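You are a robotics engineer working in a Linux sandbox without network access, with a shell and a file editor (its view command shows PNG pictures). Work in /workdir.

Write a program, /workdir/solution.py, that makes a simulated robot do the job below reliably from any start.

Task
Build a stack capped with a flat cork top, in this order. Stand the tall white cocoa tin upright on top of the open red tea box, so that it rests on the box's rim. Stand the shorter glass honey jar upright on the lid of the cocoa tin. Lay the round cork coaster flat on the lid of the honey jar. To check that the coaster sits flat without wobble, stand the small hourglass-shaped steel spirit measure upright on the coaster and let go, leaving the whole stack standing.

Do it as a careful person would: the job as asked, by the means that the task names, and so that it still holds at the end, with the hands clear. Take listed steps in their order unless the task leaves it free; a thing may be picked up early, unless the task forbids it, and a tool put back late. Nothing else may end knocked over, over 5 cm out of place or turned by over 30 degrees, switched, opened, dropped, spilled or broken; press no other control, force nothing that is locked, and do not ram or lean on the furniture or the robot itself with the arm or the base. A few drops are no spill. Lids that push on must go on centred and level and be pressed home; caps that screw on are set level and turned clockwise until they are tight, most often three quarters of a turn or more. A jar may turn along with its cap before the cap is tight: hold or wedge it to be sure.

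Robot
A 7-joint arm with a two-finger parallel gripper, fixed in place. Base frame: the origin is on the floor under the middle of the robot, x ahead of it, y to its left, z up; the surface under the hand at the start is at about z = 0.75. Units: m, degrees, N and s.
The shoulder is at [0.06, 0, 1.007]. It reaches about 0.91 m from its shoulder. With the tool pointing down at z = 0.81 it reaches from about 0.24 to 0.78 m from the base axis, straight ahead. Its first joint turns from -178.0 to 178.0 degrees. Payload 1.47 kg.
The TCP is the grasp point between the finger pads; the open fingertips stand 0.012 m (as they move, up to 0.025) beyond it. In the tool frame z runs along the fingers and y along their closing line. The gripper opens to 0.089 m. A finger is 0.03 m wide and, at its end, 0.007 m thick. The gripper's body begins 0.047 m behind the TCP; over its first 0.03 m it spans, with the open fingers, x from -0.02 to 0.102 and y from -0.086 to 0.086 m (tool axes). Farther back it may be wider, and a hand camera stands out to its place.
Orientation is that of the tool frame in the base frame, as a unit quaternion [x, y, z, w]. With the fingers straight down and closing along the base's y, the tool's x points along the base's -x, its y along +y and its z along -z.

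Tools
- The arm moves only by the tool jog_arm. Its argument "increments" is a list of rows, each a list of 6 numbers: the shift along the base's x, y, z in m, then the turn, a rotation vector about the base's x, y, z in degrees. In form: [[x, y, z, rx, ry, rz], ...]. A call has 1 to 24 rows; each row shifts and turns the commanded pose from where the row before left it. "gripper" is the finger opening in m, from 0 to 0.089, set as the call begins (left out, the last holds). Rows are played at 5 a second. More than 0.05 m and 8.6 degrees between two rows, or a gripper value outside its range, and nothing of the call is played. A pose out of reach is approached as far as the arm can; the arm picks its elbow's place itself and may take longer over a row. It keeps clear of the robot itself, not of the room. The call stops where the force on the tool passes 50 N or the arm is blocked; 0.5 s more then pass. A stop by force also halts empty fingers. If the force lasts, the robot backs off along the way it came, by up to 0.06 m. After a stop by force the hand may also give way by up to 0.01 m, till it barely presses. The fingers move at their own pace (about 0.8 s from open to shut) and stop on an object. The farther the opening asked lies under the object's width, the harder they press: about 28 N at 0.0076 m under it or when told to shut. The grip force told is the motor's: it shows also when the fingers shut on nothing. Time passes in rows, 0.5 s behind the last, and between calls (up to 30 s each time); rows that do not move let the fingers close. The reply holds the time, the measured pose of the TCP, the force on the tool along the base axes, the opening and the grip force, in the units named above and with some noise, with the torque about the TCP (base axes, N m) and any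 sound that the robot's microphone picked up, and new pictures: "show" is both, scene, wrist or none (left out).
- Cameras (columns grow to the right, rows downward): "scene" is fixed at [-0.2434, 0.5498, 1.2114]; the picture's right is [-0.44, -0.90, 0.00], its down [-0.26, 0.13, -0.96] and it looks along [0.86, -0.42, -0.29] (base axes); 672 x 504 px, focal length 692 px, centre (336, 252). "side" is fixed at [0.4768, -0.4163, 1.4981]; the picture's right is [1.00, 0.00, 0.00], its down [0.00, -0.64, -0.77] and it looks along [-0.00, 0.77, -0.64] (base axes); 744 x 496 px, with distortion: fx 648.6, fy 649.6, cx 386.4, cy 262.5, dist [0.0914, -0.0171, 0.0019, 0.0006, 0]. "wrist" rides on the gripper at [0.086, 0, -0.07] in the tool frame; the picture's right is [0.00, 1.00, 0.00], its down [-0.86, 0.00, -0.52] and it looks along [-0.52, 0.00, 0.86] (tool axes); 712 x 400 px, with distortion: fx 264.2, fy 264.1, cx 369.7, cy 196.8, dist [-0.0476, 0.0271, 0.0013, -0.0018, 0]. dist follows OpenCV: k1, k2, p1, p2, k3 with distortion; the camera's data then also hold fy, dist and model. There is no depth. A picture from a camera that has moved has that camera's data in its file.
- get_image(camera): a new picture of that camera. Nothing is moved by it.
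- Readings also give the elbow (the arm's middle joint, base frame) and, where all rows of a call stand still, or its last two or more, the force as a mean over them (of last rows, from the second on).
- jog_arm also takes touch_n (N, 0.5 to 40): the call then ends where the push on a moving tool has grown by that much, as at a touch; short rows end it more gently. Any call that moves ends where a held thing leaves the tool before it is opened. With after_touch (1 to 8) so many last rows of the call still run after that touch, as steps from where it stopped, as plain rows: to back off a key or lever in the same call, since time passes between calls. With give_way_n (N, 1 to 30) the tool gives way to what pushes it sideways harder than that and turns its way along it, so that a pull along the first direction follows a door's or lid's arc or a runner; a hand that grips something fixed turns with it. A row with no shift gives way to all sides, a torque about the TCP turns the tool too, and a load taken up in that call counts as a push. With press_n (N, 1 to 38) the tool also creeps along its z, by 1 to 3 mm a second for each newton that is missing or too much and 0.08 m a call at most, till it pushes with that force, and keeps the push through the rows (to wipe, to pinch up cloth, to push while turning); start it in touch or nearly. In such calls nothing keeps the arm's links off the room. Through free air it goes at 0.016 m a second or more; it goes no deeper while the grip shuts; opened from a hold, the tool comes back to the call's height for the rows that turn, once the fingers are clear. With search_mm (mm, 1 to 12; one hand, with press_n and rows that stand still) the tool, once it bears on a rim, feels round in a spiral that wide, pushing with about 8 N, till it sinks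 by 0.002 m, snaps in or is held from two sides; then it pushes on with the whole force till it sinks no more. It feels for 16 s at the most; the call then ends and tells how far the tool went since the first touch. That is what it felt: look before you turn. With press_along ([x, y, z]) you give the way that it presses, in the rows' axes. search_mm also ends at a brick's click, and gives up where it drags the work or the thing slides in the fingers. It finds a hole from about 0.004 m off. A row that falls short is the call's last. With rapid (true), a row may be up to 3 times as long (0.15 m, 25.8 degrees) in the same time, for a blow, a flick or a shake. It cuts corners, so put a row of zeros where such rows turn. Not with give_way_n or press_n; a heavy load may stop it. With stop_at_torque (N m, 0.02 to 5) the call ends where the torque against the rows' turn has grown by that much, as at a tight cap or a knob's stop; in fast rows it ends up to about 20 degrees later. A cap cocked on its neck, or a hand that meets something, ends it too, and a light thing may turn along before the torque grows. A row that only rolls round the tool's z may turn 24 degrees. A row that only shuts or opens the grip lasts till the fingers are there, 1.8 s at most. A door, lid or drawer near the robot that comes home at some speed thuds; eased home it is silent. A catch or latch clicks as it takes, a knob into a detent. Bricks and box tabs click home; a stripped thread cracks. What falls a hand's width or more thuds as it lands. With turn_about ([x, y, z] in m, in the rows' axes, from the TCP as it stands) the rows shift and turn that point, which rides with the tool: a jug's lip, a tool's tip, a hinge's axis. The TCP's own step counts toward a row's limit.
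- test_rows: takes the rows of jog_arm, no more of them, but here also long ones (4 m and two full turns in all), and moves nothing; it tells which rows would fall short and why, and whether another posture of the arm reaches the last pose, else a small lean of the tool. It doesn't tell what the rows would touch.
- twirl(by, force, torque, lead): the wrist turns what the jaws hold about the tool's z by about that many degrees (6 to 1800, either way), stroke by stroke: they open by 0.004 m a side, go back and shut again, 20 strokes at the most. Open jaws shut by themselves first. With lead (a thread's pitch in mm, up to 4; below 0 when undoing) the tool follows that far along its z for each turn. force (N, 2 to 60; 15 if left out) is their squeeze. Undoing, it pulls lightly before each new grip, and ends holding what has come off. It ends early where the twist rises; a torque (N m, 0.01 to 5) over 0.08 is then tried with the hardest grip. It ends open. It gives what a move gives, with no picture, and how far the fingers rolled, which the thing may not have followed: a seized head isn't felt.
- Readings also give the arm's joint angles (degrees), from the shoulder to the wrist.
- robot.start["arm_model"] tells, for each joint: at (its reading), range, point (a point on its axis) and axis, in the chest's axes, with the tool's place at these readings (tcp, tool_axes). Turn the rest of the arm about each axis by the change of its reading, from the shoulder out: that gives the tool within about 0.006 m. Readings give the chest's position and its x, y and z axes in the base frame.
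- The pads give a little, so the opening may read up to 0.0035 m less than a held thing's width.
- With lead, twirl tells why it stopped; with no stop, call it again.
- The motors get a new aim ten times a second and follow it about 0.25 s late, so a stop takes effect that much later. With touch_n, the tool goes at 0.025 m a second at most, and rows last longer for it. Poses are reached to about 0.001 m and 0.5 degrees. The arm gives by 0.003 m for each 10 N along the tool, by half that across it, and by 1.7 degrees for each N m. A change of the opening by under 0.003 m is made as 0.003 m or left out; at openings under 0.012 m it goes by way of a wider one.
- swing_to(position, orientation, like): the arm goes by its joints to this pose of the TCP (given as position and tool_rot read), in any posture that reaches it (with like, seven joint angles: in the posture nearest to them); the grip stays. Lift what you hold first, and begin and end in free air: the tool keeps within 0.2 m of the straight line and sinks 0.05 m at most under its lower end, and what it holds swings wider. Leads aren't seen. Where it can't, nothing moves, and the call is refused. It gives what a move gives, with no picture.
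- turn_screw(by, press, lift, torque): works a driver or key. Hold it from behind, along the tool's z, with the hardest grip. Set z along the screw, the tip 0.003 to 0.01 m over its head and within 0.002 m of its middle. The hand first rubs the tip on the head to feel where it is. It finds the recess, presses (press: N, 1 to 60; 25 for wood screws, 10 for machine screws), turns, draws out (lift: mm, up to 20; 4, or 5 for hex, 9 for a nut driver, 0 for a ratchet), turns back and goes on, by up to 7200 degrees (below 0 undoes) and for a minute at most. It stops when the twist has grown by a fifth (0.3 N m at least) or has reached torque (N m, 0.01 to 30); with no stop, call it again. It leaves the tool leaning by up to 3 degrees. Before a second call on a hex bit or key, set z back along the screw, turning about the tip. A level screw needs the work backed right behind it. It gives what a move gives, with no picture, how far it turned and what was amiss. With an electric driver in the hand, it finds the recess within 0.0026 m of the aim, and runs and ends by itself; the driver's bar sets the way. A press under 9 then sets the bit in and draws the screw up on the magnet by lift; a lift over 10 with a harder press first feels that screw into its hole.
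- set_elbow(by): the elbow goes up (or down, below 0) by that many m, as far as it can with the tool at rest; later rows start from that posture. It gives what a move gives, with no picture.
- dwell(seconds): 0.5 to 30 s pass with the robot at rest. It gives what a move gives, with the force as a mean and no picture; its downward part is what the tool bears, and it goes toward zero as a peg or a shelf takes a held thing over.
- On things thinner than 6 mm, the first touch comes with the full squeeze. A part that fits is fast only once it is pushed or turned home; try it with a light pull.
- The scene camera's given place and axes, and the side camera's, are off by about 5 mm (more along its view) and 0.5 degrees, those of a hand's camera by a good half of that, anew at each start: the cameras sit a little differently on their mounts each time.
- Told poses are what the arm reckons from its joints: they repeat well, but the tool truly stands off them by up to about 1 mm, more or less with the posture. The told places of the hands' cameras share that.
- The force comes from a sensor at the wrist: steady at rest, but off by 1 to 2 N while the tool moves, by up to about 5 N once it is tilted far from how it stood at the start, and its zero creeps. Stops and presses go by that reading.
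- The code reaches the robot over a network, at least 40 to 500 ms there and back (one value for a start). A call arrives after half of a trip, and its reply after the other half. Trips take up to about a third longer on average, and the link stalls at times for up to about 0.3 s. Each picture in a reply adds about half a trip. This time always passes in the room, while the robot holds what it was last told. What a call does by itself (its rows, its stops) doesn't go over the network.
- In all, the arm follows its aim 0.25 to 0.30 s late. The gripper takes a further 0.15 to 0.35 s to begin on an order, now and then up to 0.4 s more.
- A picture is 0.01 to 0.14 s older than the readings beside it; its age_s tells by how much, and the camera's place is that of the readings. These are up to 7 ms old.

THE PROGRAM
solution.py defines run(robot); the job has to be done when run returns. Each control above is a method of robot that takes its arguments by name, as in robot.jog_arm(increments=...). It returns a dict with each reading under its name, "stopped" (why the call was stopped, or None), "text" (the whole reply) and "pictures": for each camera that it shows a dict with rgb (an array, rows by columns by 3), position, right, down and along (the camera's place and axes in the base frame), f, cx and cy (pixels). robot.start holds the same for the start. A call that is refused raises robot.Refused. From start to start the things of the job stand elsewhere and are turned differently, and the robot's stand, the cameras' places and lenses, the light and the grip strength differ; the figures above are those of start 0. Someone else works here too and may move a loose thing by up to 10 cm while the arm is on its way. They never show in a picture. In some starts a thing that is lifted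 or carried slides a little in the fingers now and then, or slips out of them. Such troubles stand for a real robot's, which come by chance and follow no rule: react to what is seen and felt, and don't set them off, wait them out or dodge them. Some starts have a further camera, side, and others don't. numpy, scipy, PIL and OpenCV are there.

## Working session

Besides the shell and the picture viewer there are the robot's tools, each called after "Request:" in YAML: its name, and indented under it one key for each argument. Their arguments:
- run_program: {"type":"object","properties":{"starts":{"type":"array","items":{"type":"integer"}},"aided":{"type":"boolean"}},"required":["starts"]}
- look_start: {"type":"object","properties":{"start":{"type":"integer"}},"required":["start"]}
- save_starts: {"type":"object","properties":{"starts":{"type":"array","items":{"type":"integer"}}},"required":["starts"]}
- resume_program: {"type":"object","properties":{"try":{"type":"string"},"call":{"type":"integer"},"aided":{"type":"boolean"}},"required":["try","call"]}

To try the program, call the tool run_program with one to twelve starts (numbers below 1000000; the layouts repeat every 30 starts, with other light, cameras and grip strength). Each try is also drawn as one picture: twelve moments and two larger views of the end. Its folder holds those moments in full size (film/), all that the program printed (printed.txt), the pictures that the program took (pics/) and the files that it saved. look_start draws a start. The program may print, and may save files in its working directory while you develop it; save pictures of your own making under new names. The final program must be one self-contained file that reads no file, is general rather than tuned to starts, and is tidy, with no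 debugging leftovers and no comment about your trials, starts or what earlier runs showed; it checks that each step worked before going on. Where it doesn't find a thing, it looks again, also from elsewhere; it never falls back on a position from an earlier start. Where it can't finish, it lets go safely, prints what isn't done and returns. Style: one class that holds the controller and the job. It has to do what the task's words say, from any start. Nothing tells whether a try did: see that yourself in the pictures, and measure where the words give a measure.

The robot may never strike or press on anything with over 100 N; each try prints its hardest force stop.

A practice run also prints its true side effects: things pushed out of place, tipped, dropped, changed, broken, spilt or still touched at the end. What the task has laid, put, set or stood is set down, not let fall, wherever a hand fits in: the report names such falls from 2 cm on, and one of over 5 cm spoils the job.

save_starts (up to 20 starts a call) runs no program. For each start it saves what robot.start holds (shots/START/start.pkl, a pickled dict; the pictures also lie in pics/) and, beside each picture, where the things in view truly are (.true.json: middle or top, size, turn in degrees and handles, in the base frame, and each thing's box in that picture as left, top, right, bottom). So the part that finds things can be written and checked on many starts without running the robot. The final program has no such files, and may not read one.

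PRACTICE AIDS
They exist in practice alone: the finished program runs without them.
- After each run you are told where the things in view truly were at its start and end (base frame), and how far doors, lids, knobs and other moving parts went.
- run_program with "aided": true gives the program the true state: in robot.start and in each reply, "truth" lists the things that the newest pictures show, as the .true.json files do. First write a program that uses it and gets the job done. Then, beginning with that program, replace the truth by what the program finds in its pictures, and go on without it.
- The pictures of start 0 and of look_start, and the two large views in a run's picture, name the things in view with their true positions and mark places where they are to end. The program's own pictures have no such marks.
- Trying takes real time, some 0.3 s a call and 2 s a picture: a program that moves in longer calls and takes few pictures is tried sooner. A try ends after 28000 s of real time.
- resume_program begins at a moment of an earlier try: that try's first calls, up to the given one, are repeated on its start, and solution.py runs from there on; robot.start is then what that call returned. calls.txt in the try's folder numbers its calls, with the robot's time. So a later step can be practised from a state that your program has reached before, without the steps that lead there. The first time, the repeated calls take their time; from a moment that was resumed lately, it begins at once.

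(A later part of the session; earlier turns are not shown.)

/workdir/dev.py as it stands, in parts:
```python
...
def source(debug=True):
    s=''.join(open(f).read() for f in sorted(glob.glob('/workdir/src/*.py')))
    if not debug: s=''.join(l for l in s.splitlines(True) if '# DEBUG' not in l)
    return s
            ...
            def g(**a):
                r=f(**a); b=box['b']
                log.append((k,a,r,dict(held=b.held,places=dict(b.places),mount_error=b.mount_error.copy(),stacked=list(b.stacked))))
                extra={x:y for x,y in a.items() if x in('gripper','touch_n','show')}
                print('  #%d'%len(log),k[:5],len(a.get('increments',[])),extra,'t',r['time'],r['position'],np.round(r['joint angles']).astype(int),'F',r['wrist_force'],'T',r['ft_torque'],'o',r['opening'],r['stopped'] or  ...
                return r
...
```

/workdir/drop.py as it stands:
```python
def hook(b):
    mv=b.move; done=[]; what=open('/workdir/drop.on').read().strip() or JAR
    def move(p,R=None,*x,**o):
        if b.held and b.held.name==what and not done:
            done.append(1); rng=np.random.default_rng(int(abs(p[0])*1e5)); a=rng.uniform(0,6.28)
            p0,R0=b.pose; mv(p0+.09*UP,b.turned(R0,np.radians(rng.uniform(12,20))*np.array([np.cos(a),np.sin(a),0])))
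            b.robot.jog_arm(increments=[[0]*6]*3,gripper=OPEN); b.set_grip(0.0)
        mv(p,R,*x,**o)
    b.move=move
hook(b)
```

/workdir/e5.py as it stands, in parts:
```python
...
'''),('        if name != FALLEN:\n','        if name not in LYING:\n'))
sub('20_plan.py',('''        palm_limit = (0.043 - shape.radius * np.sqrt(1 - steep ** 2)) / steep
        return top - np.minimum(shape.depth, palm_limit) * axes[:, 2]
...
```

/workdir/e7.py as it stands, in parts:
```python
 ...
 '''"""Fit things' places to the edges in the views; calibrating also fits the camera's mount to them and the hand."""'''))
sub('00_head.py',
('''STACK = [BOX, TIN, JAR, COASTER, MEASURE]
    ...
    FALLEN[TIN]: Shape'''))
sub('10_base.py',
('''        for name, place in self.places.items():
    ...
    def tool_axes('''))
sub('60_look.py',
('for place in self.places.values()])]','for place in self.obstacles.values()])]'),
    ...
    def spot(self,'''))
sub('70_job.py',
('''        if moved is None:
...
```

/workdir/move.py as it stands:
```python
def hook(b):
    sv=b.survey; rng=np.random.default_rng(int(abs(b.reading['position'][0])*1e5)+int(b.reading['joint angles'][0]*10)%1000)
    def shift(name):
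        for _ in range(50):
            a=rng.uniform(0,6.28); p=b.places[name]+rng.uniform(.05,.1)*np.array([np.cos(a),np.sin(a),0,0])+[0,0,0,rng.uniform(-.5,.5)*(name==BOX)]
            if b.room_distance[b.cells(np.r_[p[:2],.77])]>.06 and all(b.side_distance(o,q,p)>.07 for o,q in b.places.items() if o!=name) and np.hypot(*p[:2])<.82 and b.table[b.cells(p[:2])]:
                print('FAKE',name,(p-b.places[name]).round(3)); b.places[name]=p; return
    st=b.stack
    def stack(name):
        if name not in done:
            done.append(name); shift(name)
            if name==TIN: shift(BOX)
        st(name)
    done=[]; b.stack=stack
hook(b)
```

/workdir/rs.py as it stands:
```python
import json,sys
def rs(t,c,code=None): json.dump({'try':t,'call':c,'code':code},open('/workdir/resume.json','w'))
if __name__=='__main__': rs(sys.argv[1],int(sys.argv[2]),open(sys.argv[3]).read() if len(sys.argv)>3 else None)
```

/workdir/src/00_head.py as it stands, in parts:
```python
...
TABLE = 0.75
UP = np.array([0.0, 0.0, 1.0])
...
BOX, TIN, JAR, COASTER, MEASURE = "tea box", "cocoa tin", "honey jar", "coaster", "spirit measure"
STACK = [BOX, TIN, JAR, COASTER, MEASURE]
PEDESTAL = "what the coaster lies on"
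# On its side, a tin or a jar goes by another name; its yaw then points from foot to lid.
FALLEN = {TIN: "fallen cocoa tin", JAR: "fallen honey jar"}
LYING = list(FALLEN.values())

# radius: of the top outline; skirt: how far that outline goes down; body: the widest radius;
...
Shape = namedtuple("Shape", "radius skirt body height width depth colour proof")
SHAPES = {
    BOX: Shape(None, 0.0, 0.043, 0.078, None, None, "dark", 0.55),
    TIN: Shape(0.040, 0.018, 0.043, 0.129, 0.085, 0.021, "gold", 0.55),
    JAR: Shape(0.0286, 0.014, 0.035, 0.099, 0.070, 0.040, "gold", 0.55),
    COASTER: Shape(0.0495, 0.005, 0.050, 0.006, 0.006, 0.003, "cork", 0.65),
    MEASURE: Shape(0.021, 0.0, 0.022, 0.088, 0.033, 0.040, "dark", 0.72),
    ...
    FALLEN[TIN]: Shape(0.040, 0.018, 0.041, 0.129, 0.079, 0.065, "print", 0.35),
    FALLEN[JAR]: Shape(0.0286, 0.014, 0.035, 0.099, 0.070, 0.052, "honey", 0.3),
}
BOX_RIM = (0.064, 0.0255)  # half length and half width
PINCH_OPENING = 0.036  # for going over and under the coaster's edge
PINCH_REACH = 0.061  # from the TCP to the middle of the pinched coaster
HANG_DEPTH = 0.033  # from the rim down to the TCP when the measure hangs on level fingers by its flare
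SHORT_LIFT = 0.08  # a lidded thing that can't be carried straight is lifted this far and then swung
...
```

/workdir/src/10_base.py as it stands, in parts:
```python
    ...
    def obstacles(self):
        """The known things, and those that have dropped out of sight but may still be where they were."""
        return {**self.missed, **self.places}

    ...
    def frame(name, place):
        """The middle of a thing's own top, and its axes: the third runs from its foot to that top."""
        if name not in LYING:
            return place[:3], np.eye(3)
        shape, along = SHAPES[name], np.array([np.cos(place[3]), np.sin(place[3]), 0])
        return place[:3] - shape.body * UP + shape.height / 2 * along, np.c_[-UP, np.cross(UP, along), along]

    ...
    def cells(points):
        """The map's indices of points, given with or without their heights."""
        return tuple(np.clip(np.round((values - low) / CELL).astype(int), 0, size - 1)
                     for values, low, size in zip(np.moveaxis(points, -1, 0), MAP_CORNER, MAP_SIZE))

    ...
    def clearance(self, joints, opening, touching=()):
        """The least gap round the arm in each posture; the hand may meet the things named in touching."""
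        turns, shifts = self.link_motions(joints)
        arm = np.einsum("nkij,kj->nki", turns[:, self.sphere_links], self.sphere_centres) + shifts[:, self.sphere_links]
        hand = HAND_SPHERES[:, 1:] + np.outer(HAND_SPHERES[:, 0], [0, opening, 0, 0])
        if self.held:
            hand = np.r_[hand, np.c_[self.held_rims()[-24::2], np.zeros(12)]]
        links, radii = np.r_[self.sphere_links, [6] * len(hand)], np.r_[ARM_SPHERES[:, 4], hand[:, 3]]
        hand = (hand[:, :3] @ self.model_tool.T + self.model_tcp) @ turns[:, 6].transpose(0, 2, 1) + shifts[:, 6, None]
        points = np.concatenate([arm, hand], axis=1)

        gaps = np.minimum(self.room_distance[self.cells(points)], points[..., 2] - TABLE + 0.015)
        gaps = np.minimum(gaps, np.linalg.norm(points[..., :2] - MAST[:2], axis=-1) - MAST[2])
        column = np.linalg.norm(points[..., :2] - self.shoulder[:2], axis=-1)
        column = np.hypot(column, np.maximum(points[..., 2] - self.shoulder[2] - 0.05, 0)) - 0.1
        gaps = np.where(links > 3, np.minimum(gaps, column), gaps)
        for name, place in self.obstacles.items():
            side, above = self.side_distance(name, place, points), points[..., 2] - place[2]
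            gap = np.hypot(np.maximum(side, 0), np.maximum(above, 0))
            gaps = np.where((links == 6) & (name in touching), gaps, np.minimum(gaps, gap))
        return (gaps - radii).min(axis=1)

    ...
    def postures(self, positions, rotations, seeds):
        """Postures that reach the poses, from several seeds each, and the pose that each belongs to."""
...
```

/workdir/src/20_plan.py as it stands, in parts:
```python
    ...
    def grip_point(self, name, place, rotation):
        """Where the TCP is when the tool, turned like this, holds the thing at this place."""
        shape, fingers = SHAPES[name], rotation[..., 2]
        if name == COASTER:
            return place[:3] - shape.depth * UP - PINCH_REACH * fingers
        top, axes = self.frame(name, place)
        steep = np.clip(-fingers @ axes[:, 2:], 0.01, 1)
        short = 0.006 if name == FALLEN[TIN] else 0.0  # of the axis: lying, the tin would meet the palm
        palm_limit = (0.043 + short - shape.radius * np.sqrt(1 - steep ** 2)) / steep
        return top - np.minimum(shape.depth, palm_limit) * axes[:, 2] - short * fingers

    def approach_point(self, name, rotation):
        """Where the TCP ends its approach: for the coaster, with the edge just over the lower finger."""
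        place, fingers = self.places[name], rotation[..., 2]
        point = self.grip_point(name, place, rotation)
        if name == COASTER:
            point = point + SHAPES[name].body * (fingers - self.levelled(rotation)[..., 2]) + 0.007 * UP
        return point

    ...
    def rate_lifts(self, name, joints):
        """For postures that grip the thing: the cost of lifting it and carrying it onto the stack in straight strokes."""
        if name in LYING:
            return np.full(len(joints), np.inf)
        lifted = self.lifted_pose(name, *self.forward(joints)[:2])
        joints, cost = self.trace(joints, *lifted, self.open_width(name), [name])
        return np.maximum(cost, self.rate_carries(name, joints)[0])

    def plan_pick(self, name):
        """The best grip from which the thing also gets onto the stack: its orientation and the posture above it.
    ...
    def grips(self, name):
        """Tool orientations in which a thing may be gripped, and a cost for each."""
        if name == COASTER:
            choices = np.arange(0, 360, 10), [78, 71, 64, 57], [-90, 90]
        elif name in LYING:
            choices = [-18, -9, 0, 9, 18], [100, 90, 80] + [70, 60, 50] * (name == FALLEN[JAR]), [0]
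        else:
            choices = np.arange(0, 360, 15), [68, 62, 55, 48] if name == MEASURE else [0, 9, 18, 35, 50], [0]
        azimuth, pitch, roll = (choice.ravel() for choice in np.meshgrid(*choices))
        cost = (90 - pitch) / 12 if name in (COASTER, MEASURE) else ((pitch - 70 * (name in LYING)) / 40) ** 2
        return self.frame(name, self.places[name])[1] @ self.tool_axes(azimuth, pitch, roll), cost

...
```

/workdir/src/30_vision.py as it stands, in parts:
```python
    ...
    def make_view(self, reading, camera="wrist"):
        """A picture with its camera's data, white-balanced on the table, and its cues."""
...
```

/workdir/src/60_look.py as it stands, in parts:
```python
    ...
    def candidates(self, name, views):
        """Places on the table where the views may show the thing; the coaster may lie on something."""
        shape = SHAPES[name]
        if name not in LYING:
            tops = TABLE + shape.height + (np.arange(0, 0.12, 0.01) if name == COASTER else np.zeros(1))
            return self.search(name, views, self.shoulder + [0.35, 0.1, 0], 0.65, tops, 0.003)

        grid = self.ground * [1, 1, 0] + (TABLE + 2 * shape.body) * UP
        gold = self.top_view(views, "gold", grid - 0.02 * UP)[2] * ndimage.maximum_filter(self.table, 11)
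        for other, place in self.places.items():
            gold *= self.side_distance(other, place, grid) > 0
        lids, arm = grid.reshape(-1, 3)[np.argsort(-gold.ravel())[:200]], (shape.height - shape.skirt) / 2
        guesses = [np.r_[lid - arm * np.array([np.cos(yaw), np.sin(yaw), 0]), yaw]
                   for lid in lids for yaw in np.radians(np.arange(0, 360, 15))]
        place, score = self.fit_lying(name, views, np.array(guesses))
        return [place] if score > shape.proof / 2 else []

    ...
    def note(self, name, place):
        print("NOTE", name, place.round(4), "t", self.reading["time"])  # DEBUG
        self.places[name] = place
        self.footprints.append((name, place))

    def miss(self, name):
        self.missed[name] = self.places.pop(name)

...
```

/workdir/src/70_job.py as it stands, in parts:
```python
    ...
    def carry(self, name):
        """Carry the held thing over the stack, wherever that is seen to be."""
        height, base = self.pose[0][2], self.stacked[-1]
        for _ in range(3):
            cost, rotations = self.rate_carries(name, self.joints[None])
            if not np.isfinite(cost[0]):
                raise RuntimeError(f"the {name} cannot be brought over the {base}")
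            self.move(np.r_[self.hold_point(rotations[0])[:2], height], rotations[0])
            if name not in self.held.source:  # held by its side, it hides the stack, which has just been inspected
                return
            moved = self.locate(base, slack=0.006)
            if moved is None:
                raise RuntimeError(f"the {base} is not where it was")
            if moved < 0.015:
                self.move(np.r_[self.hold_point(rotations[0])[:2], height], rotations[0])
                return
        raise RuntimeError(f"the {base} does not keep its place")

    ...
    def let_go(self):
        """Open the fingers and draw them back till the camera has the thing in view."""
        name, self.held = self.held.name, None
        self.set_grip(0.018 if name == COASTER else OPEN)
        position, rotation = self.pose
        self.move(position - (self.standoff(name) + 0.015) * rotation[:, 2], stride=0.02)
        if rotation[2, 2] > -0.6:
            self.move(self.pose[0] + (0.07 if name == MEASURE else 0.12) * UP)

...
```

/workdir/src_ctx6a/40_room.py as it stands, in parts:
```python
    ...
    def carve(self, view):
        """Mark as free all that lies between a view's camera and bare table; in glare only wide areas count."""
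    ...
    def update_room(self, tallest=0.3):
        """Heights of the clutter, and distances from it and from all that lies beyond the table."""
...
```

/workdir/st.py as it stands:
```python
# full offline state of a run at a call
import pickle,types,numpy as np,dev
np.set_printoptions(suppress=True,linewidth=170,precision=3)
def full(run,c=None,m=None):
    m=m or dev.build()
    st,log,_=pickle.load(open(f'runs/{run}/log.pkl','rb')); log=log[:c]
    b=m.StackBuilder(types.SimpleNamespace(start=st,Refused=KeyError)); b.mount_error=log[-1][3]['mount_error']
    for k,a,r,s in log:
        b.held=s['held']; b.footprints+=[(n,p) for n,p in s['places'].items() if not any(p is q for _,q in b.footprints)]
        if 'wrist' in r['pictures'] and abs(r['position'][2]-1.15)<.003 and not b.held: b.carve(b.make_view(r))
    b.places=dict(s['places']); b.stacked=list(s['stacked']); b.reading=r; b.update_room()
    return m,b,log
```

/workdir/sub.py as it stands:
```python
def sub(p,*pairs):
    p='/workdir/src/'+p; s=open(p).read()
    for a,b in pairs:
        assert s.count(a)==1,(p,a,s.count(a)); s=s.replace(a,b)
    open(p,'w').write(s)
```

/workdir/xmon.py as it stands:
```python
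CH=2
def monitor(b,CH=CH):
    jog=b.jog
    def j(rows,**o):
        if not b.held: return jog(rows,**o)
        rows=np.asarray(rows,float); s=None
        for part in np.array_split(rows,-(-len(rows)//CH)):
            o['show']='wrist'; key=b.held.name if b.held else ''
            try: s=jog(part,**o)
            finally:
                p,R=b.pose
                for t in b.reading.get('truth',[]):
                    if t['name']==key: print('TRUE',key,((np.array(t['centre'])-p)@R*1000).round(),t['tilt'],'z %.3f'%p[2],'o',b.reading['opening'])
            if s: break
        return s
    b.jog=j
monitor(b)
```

View /workdir/runs/040_start62/film.png

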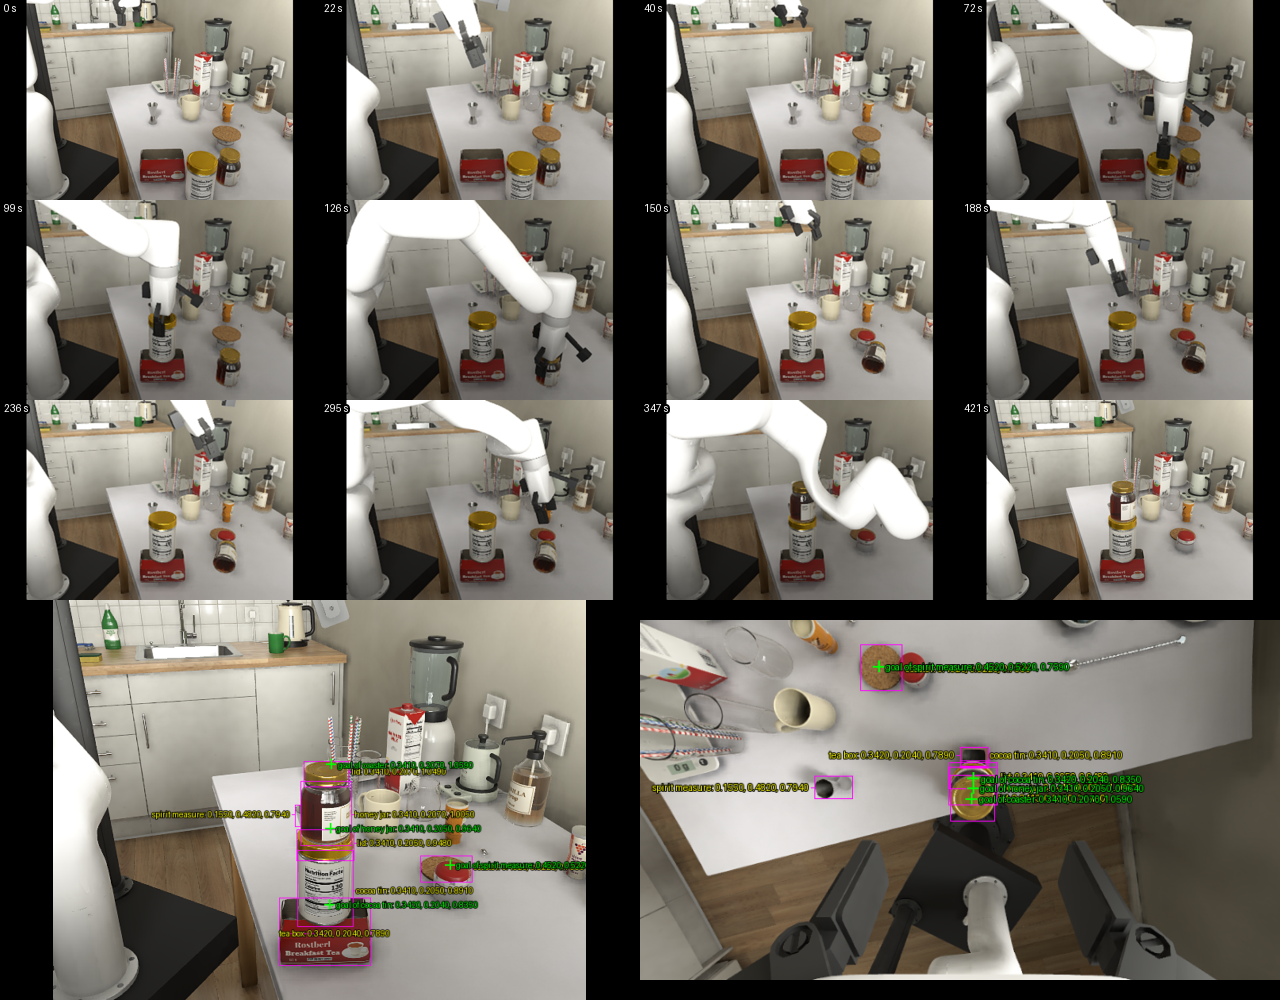

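```bash
cd /workdir && rm -rf src_ctx6b && cp -r src src_ctx6b && cat > e8.py <<'E'
from sub import sub
sub('00_head.py',
('''# On its side, a tin or a jar goes by another name; its yaw then points from foot to lid.
FALLEN = {TIN: "fallen cocoa tin", JAR: "fallen honey jar"}
LYING = list(FALLEN.values())
''','''# A fallen thing goes by another name. The yaw of a lying one points from its foot to its lid.
FALLEN = {TIN: "fallen cocoa tin", JAR: "fallen honey jar", COASTER: "fallen coaster"}
LYING, FLAT = [FALLEN[TIN], FALLEN[JAR]], FALLEN[COASTER]
'''),
('''0.052, "honey", 0.3),
''','''0.052, "honey", 0.3),
    FLAT: Shape(0.0495, 0.005, 0.050, 0.006, 0.084, -0.009, "cork", 0.65),
'''),
('''HANG_DEPTH =''','''CHORD_REACH = 0.042  # the same for one flat on the table: wider than the hand, it is taken across a chord
HANG_DEPTH ='''))
sub('10_base.py',
('''        for name, place in self.obstacles.items():
''','''        touching = [*touching, PEDESTAL] if COASTER in touching else touching
        for name, place in self.obstacles.items():
'''))
sub('20_plan.py',
('''        top, axes = self.frame(name, place)
''','''        if name == FLAT:
            return place[:3] - shape.depth * UP + CHORD_REACH * rotation[..., 0]
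        top, axes = self.frame(name, place)
'''),
('''        if name in LYING:
            return np.full''','''        if name not in STACK:
            return np.full'''),
('''        elif name in LYING:
            choices''','''        elif name == FLAT:
            choices = np.arange(0, 360, 15), [0], [0]
        elif name in LYING:
            choices'''))
sub('60_look.py',
('np.arange(0, 0.12, 0.01) if name == COASTER','np.arange(0.03, 0.12, 0.01) if name == COASTER'),
('''        self.footprints.append((name, place))
''','''        self.footprints.append((name, place))
        if name == COASTER and place[2] < TABLE + 0.2:
            self.places[PEDESTAL] = place
'''))
sub('70_job.py',
('''        if name == COASTER:
            self.places.setdefault(PEDESTAL, self.held.source[COASTER])
''',''),
('''        name, self.held = self.held.name, None
''','''        (name,), self.held = self.held.source, None
'''),
('# held by its side, it hides the stack, which has just been inspected','# held after a fall, it hides the stack, which has just been seen'))
E
python3 e8.py && python3 dev.py && grep -n "#2[0-9][0-9]" /tmp/a.txt | sed -n '/#21[0-9]/p' | cut -c1-120 | head -20; sed -n 272,284p /tmp/a.txt | cut -c1-140
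```

```text
267:  #210 swing 0 {} t 388.1 [0.0416, 0.4595, 1.1764] [ 84 -22   7 114   4  62  -2] F [0.3, -0.8, -0.4] T [0.14, 0.02, 
268:  #211 jog_a 1 {'show': 'wrist'} t 389.0 [0.0421, 0.4597, 1.1766] [ 84 -22   6 114   4  62  -2] F [0.2, -0.8, 0.0] T
269:  #212 swing 0 {} t 390.7 [0.047, 0.3291, 1.1757] [ 89 -44   2 126   2  75  -2] F [0.0, -0.9, 0.2] T [0.12, -0.03, -
270:  #213 jog_a 1 {'show': 'wrist'} t 391.6 [0.0471, 0.3301, 1.1755] [ 89 -43   2 126   2  76  -2] F [0.0, -0.7, -0.2] 
271:  #214 swing 0 {} t 394.0 [0.0355, 0.6202, 1.1758] [83  3  9 93 -1 49  1] F [-0.1, -1.6, -0.5] T [0.26, -0.03, -0.05
272:  #215 jog_a 1 {'show': 'wrist'} t 394.9 [0.0356, 0.6198, 1.1762] [83  3  9 94 -1 49  1] F [0.0, -1.3, -0.4] T [0.2,
273:  #216 swing 0 {} t 402.0 [0.4521, 0.5243, 0.9563] [45 23  9 96 -1 42 -7] F [0.2, -0.7, 0.0] T [0.11, 0.02, 0.0] o 0
274:  #217 jog_a 1 {'show': 'wrist'} t 403.7 [0.4543, 0.5231, 0.9566] [44 23  9 96 -1 42 -7] F [0.4, -0.7, -0.2] T [0.12
280:  #218 jog_a 4 {'gripper': 0.089} t 406.4 [0.4541, 0.5232, 0.9565] [44 23  9 96 -1 42 -7] F [0.4, -0.8, -0.2] T [0.1
281:  #219 swing 0 {} t 408.7 [0.4373, 0.3769, 1.1405] [ 40  -4   6 100  -2  65   0] F [0.6, -0.5, -0.7] T [0.09, 0.05, 
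  #215 jog_a 1 {'show': 'wrist'} t 394.9 [0.0356, 0.6198, 1.1762] [83  3  9 94 -1 49  1] F [0.0, -1.3, -0.4] T [0.2, 0.0, -0.04] o 0.0887  
  #216 swing 0 {} t 402.0 [0.4521, 0.5243, 0.9563] [45 23  9 96 -1 42 -7] F [0.2, -0.7, 0.0] T [0.11, 0.02, 0.0] o 0.0887  
  #217 jog_a 1 {'show': 'wrist'} t 403.7 [0.4543, 0.5231, 0.9566] [44 23  9 96 -1 42 -7] F [0.4, -0.7, -0.2] T [0.12, 0.05, 0.01] o 0.0887  
NOTE coaster [ 0.4529  0.5229  0.756  -0.    ] t 403.7
NOPLAN 0.3
NOPLAN 0.11
NOPLAN 0.05
Setback: no grip brings the coaster onto the stack.
  #218 jog_a 4 {'gripper': 0.089} t 406.4 [0.4541, 0.5232, 0.9565] [44 23  9 96 -1 42 -7] F [0.4, -0.8, -0.2] T [0.12, 0.04, 0.01] o 0.0887 
  #219 swing 0 {} t 408.7 [0.4373, 0.3769, 1.1405] [ 40  -4   6 100  -2  65   0] F [0.6, -0.5, -0.7] T [0.09, 0.05, 0.02] o 0.0887  
  #220 swing 0 {} t 411.0 [0.3418, 0.2059, 1.2556] [ 36 -32   1 104  -2  88   7] F [0.6, -0.6, -0.9] T [0.11, 0.04, 0.02] o 0.0887  
  #221 jog_a 1 {'show': 'wrist'} t 411.9 [0.3419, 0.206, 1.2554] [ 36 -32   1 104  -2  88   7] F [0.7, -0.6, -0.8] T [0.11, 0.05, 0.03] o 0.
NOTE honey jar [0.3413 0.2072 1.0559 0.5194] t 411.9
```

```bash
cd /workdir && echo "b.places[PEDESTAL]=np.array([.481,.438,.817,0])" > c3.py && python3 rs.py 040_start62 217 c3.py && cat resume.json
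```

```text
{"try": "040_start62", "call": 217, "code": "b.places[PEDESTAL]=np.array([.481,.438,.817,0])\n"}
```

Request:
resume_program:
  try: "040_start62"
  call: 217

```text
start 62: the program ran to its end; ended at 492 s after 48 calls; force stops 0; side effects: none; picture: runs/041_start62/film.png
truly, at the start (base frame, m): cocoa tin middle [0.475, 0.174, 0.813], turned 144.0 degrees; tea box middle [0.342, 0.204, 0.789], turned 30.0 degrees; honey jar middle [0.528, 0.279, 0.798], turned 96.0 degrees; lid middle [0.475, 0.174, 0.87], turned 144.0 degrees; coaster middle [0.481, 0.438, 0.815], turned -45.0 degrees; lid middle [0.528, 0.279, 0.842], turned 96.0 degrees; spirit measure middle [0.155, 0.482, 0.794], turned 14.0 degrees; paper straw middle [0.136, 0.745, 0.858], turned -39.0 degrees; paper straw middle [0.081, 0.76, 0.858], turned -170.0 degrees; paper straw middle [0.142, 0.756, 0.858], turned -5.0 degrees
truly, at the end (base frame, m): cocoa tin middle [0.341, 0.205, 0.891], turned 143.0 degrees; tea box middle [0.342, 0.204, 0.789], turned 30.0 degrees; honey jar middle [0.341, 0.207, 1.005], turned 114.0 degrees; lid middle [0.341, 0.205, 0.948], turned 143.0 degrees; coaster middle [0.452, 0.522, 0.753], turned -45.0 degrees; lid middle [0.341, 0.207, 1.049], turned 114.0 degrees; spirit measure middle [0.155, 0.482, 0.794], turned 14.0 degrees
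truly, parts that move: dial turns from 0 (shut) to 355 (open) degrees: 0 at the start, 0 to 0 on the way, 0 at the end; syrup pump slides from 0 (shut) to 13 (open) mm: -0 at the start, -0 to -0 on the way, -0 at the end
NOPLAN 0.3 NOPLAN 0.11 NOPLAN 0.05 Setback: no grip brings the fallen coaster onto the stack. NOPLAN 0.3 NOPLAN 0.11 NOPLAN 0.05 Setback: no grip brings the fallen coaster onto the stack. NOPLAN 0.3 NOPLAN 0.11 NOPLAN 0.05 Setback: no grip brings the fallen coaster onto the stack. NOPLAN 0.3 NOPLAN 0.11 NOPLAN 0.05 Setback: no grip brings the fallen coaster onto the stack. Not done: stacking the coaster, the spirit measure.
```

```bash
cd /workdir && python3 - <<'E'
from sub import sub
sub('10_base.py',('''        gaps = np.minimum(self.room_distance[self.cells(points)], points[..., 2] - TABLE + 0.015)
''','''        floor = TABLE - (0.05 if FLAT in touching else 0.015)
        gaps = np.minimum(self.room_distance[self.cells(points)], points[..., 2] - floor)
'''))
E
cat > t38.py <<'E'
from st import *
import cv2
m,b,log=full('041_start62')
for k,a,r,s in log:
    if 'wrist' in r['pictures'] and abs(r['position'][2]-1.176)<.003: b.carve(b.make_view(r))
b.update_room(); print(b.places)
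R,bias=b.grips(m.FLAT); P=b.approach_point(m.FLAT,R); J,i=b.postures(P,R,8); g=b.clearance(J,.089,[m.FLAT])
print([(k*15,g[i==k].max().round(3).item()) for k in np.unique(i)])
b.plan_pick(m.FLAT)
im=cv2.applyColorMap(np.clip((b.clutter-.75)*1200,0,255).astype(np.uint8),cv2.COLORMAP_JET); im=cv2.resize(im,None,fx=6,fy=6,interpolation=0)
for n,p in b.places.items():
    cv2.circle(im,(int((p[1]+.805)*600),int((p[0]+.305)*600)),int(m.SHAPES[n].body*600),(255,255,255))
cv2.imwrite('view/map.png',im[150:750,380:])
E
python3 t38.py; python3 dev.py
```

```text
{'tea box': array([0.342, 0.205, 0.828, 0.519]), 'spirit measure': array([0.156, 0.482, 0.838, 0.   ]), 'cocoa tin': array([0.341, 0.206, 0.957, 0.519]), 'honey jar': array([0.34 , 0.206, 1.056, 0.519]), 'what the coaster lies on': array([0.481, 0.438, 0.817, 0.   ]), 'fallen coaster': array([ 0.452,  0.522,  0.756, -0.   ])}
[(np.int64(0), -0.022), (np.int64(15), -0.011), (np.int64(30), 0.009), (np.int64(45), 0.011), (np.int64(60), 0.012), (np.int64(75), 0.012), (np.int64(90), -0.028), (np.int64(105), -0.018), (np.int64(120), 0.005), (np.int64(135), 0.022), (np.int64(150), 0.002), (np.int64(165), 0.0), (np.int64(180), 0.02), (np.int64(195), 0.0), (np.int64(210), -0.02), (np.int64(225), -0.022), (np.int64(240), -0.022), (np.int64(255), -0.02), (np.int64(270), -0.012), (np.int64(285), -0.006), (np.int64(300), -0.009), (np.int64(315), -0.013), (np.int64(330), -0.022), (np.int64(345), -0.022)]
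PLAN fallen coaster cost 7.44 1.44 0 0 0 [ 65.  62. -22.  58.  22.  64. -16.]
```

```bash
cd /workdir && ls && cat resume.json && wc -l src/*.py solution.py && cat dev.py
```

```text
__pycache__
c0.py
c1.py
c2.py
c3.py
caps.py
data.py
dev.py
drop.py
e1.py
e2.py
e3.py
e4.py
e5.py
e6.py
e7.py
e8.py
exlib.py
fv.py
kin.py
layouts.py
maps.py
mm.py
mont.py
move.py
ov.py
pics
plotlay.py
pv.py
remap.py
resume.json
rs.py
runs
shots
show.sh
solution.py
src
src_ctx3
src_ctx5a
src_ctx6a
src_ctx6b
st.py
start0
sub.py
summ.py
summ.txt
t1.py
t10.py
t11.py
t12.py
t13.py
t14.py
t15.py
t16.py
t17.py
t18.py
t19.py
t2.py
t20.py
t21.py
t22.py
t23.py
t24.py
t25.py
t26.py
t27.py
t28.py
t29.py
t3.py
t30.py
t31.py
t32.py
t33.py
t34.py
t35.py
t36.py
t37.py
t38.py
t4.py
t5.py
t6.py
t7.py
t8.py
t9.py
tr.sh
view
x1.py
xmon.py
{"try": "040_start62", "call": 217, "code": "b.places[PEDESTAL]=np.array([.481,.438,.817,0])\n"}    71 src/00_head.py
   202 src/10_base.py
   140 src/20_plan.py
   303 src/30_vision.py
    48 src/40_room.py
   108 src/50_motion.py
   141 src/60_look.py
   234 src/70_job.py
  1286 solution.py
  2533 total
import glob,numpy as np,types,sys
def source(debug=True):
    s=''.join(open(f).read() for f in sorted(glob.glob('/workdir/src/*.py')))
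    if not debug: s=''.join(l for l in s.splitlines(True) if '# DEBUG' not in l)
    return s
def build():
    m=types.ModuleType('sol'); exec(compile(source(),'sol','exec'),m.__dict__); return m
WRAP='''

_run=run
def run(robot):
    import pickle,traceback
    np.set_printoptions(suppress=True,linewidth=170)
    log=[]; box={}
    class Spy:
        start=robot.start; Refused=robot.Refused
        def __getattr__(s,k):
            f=getattr(robot,k)
            def g(**a):
                r=f(**a); b=box['b']
                log.append((k,a,r,dict(held=b.held,places=dict(b.places),mount_error=b.mount_error.copy(),stacked=list(b.stacked))))
                extra={x:y for x,y in a.items() if x in('gripper','touch_n','show')}
                print('  #%d'%len(log),k[:5],len(a.get('increments',[])),extra,'t',r['time'],r['position'],np.round(r['joint angles']).astype(int),'F',r['wrist_force'],'T',r['ft_torque'],'o',r['opening'],r['stopped'] or '',[l for l in r['text'].splitlines() if 'sound' in l or 'heard' in l] or '')
                return r
            return g
    import os,json
    if 'arm_model' not in robot.start or robot.start['time']>0:
        cfg=json.load(open('/workdir/resume.json')); st,old,_=pickle.load(open('/workdir/runs/%s/log.pkl'%cfg['try'],'rb'))
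        Spy.start=st; box['b']=b=StackBuilder(Spy()); log+=old[:cfg['call']]
        b.mount_error=log[-1][3]['mount_error']
        for k,a,r,s in log:
            b.held=s['held']
            b.footprints+=[(n,p) for n,p in s['places'].items() if not any(p is q for _,q in b.footprints)]
            if 'wrist' in r['pictures'] and abs(r['position'][2]-1.15)<.003 and not b.held: b.carve(b.make_view(r))
        b.places=dict(s['places']); b.stacked=list(s['stacked']); b.reading=robot.start; b.update_room()
        if cfg.get('code'): exec(cfg['code'],globals(),dict(b=b))
    else: box['b']=b=StackBuilder(Spy())
    if 'truth' in robot.start: exec(open('/workdir/xmon.py').read(),globals(),dict(b=b))
    if os.path.exists('/workdir/drop.on'): exec(open('/workdir/drop.py').read(),globals(),dict(b=b))
    if os.path.exists('/workdir/move.on'): exec(open('/workdir/move.py').read(),globals(),dict(b=b))
    import contextlib
    with open('dbg.txt','w') as f, contextlib.redirect_stdout(f):
        try: b.build()
        except Exception: print('CRASH',traceback.format_exc())
    print(' '.join(l.strip()[:90] for l in open('dbg.txt') if l.startswith(('MOVED','BARRED','NOPLAN','Setback','CRASH','Not done'))))
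    pickle.dump((Spy.start,log,b.clutter),open('log.pkl','wb'))
'''
if __name__=='__main__':
    final='final' in sys.argv
    open('/workdir/solution.py','w').write(source(False) if final else source()+WRAP)
```

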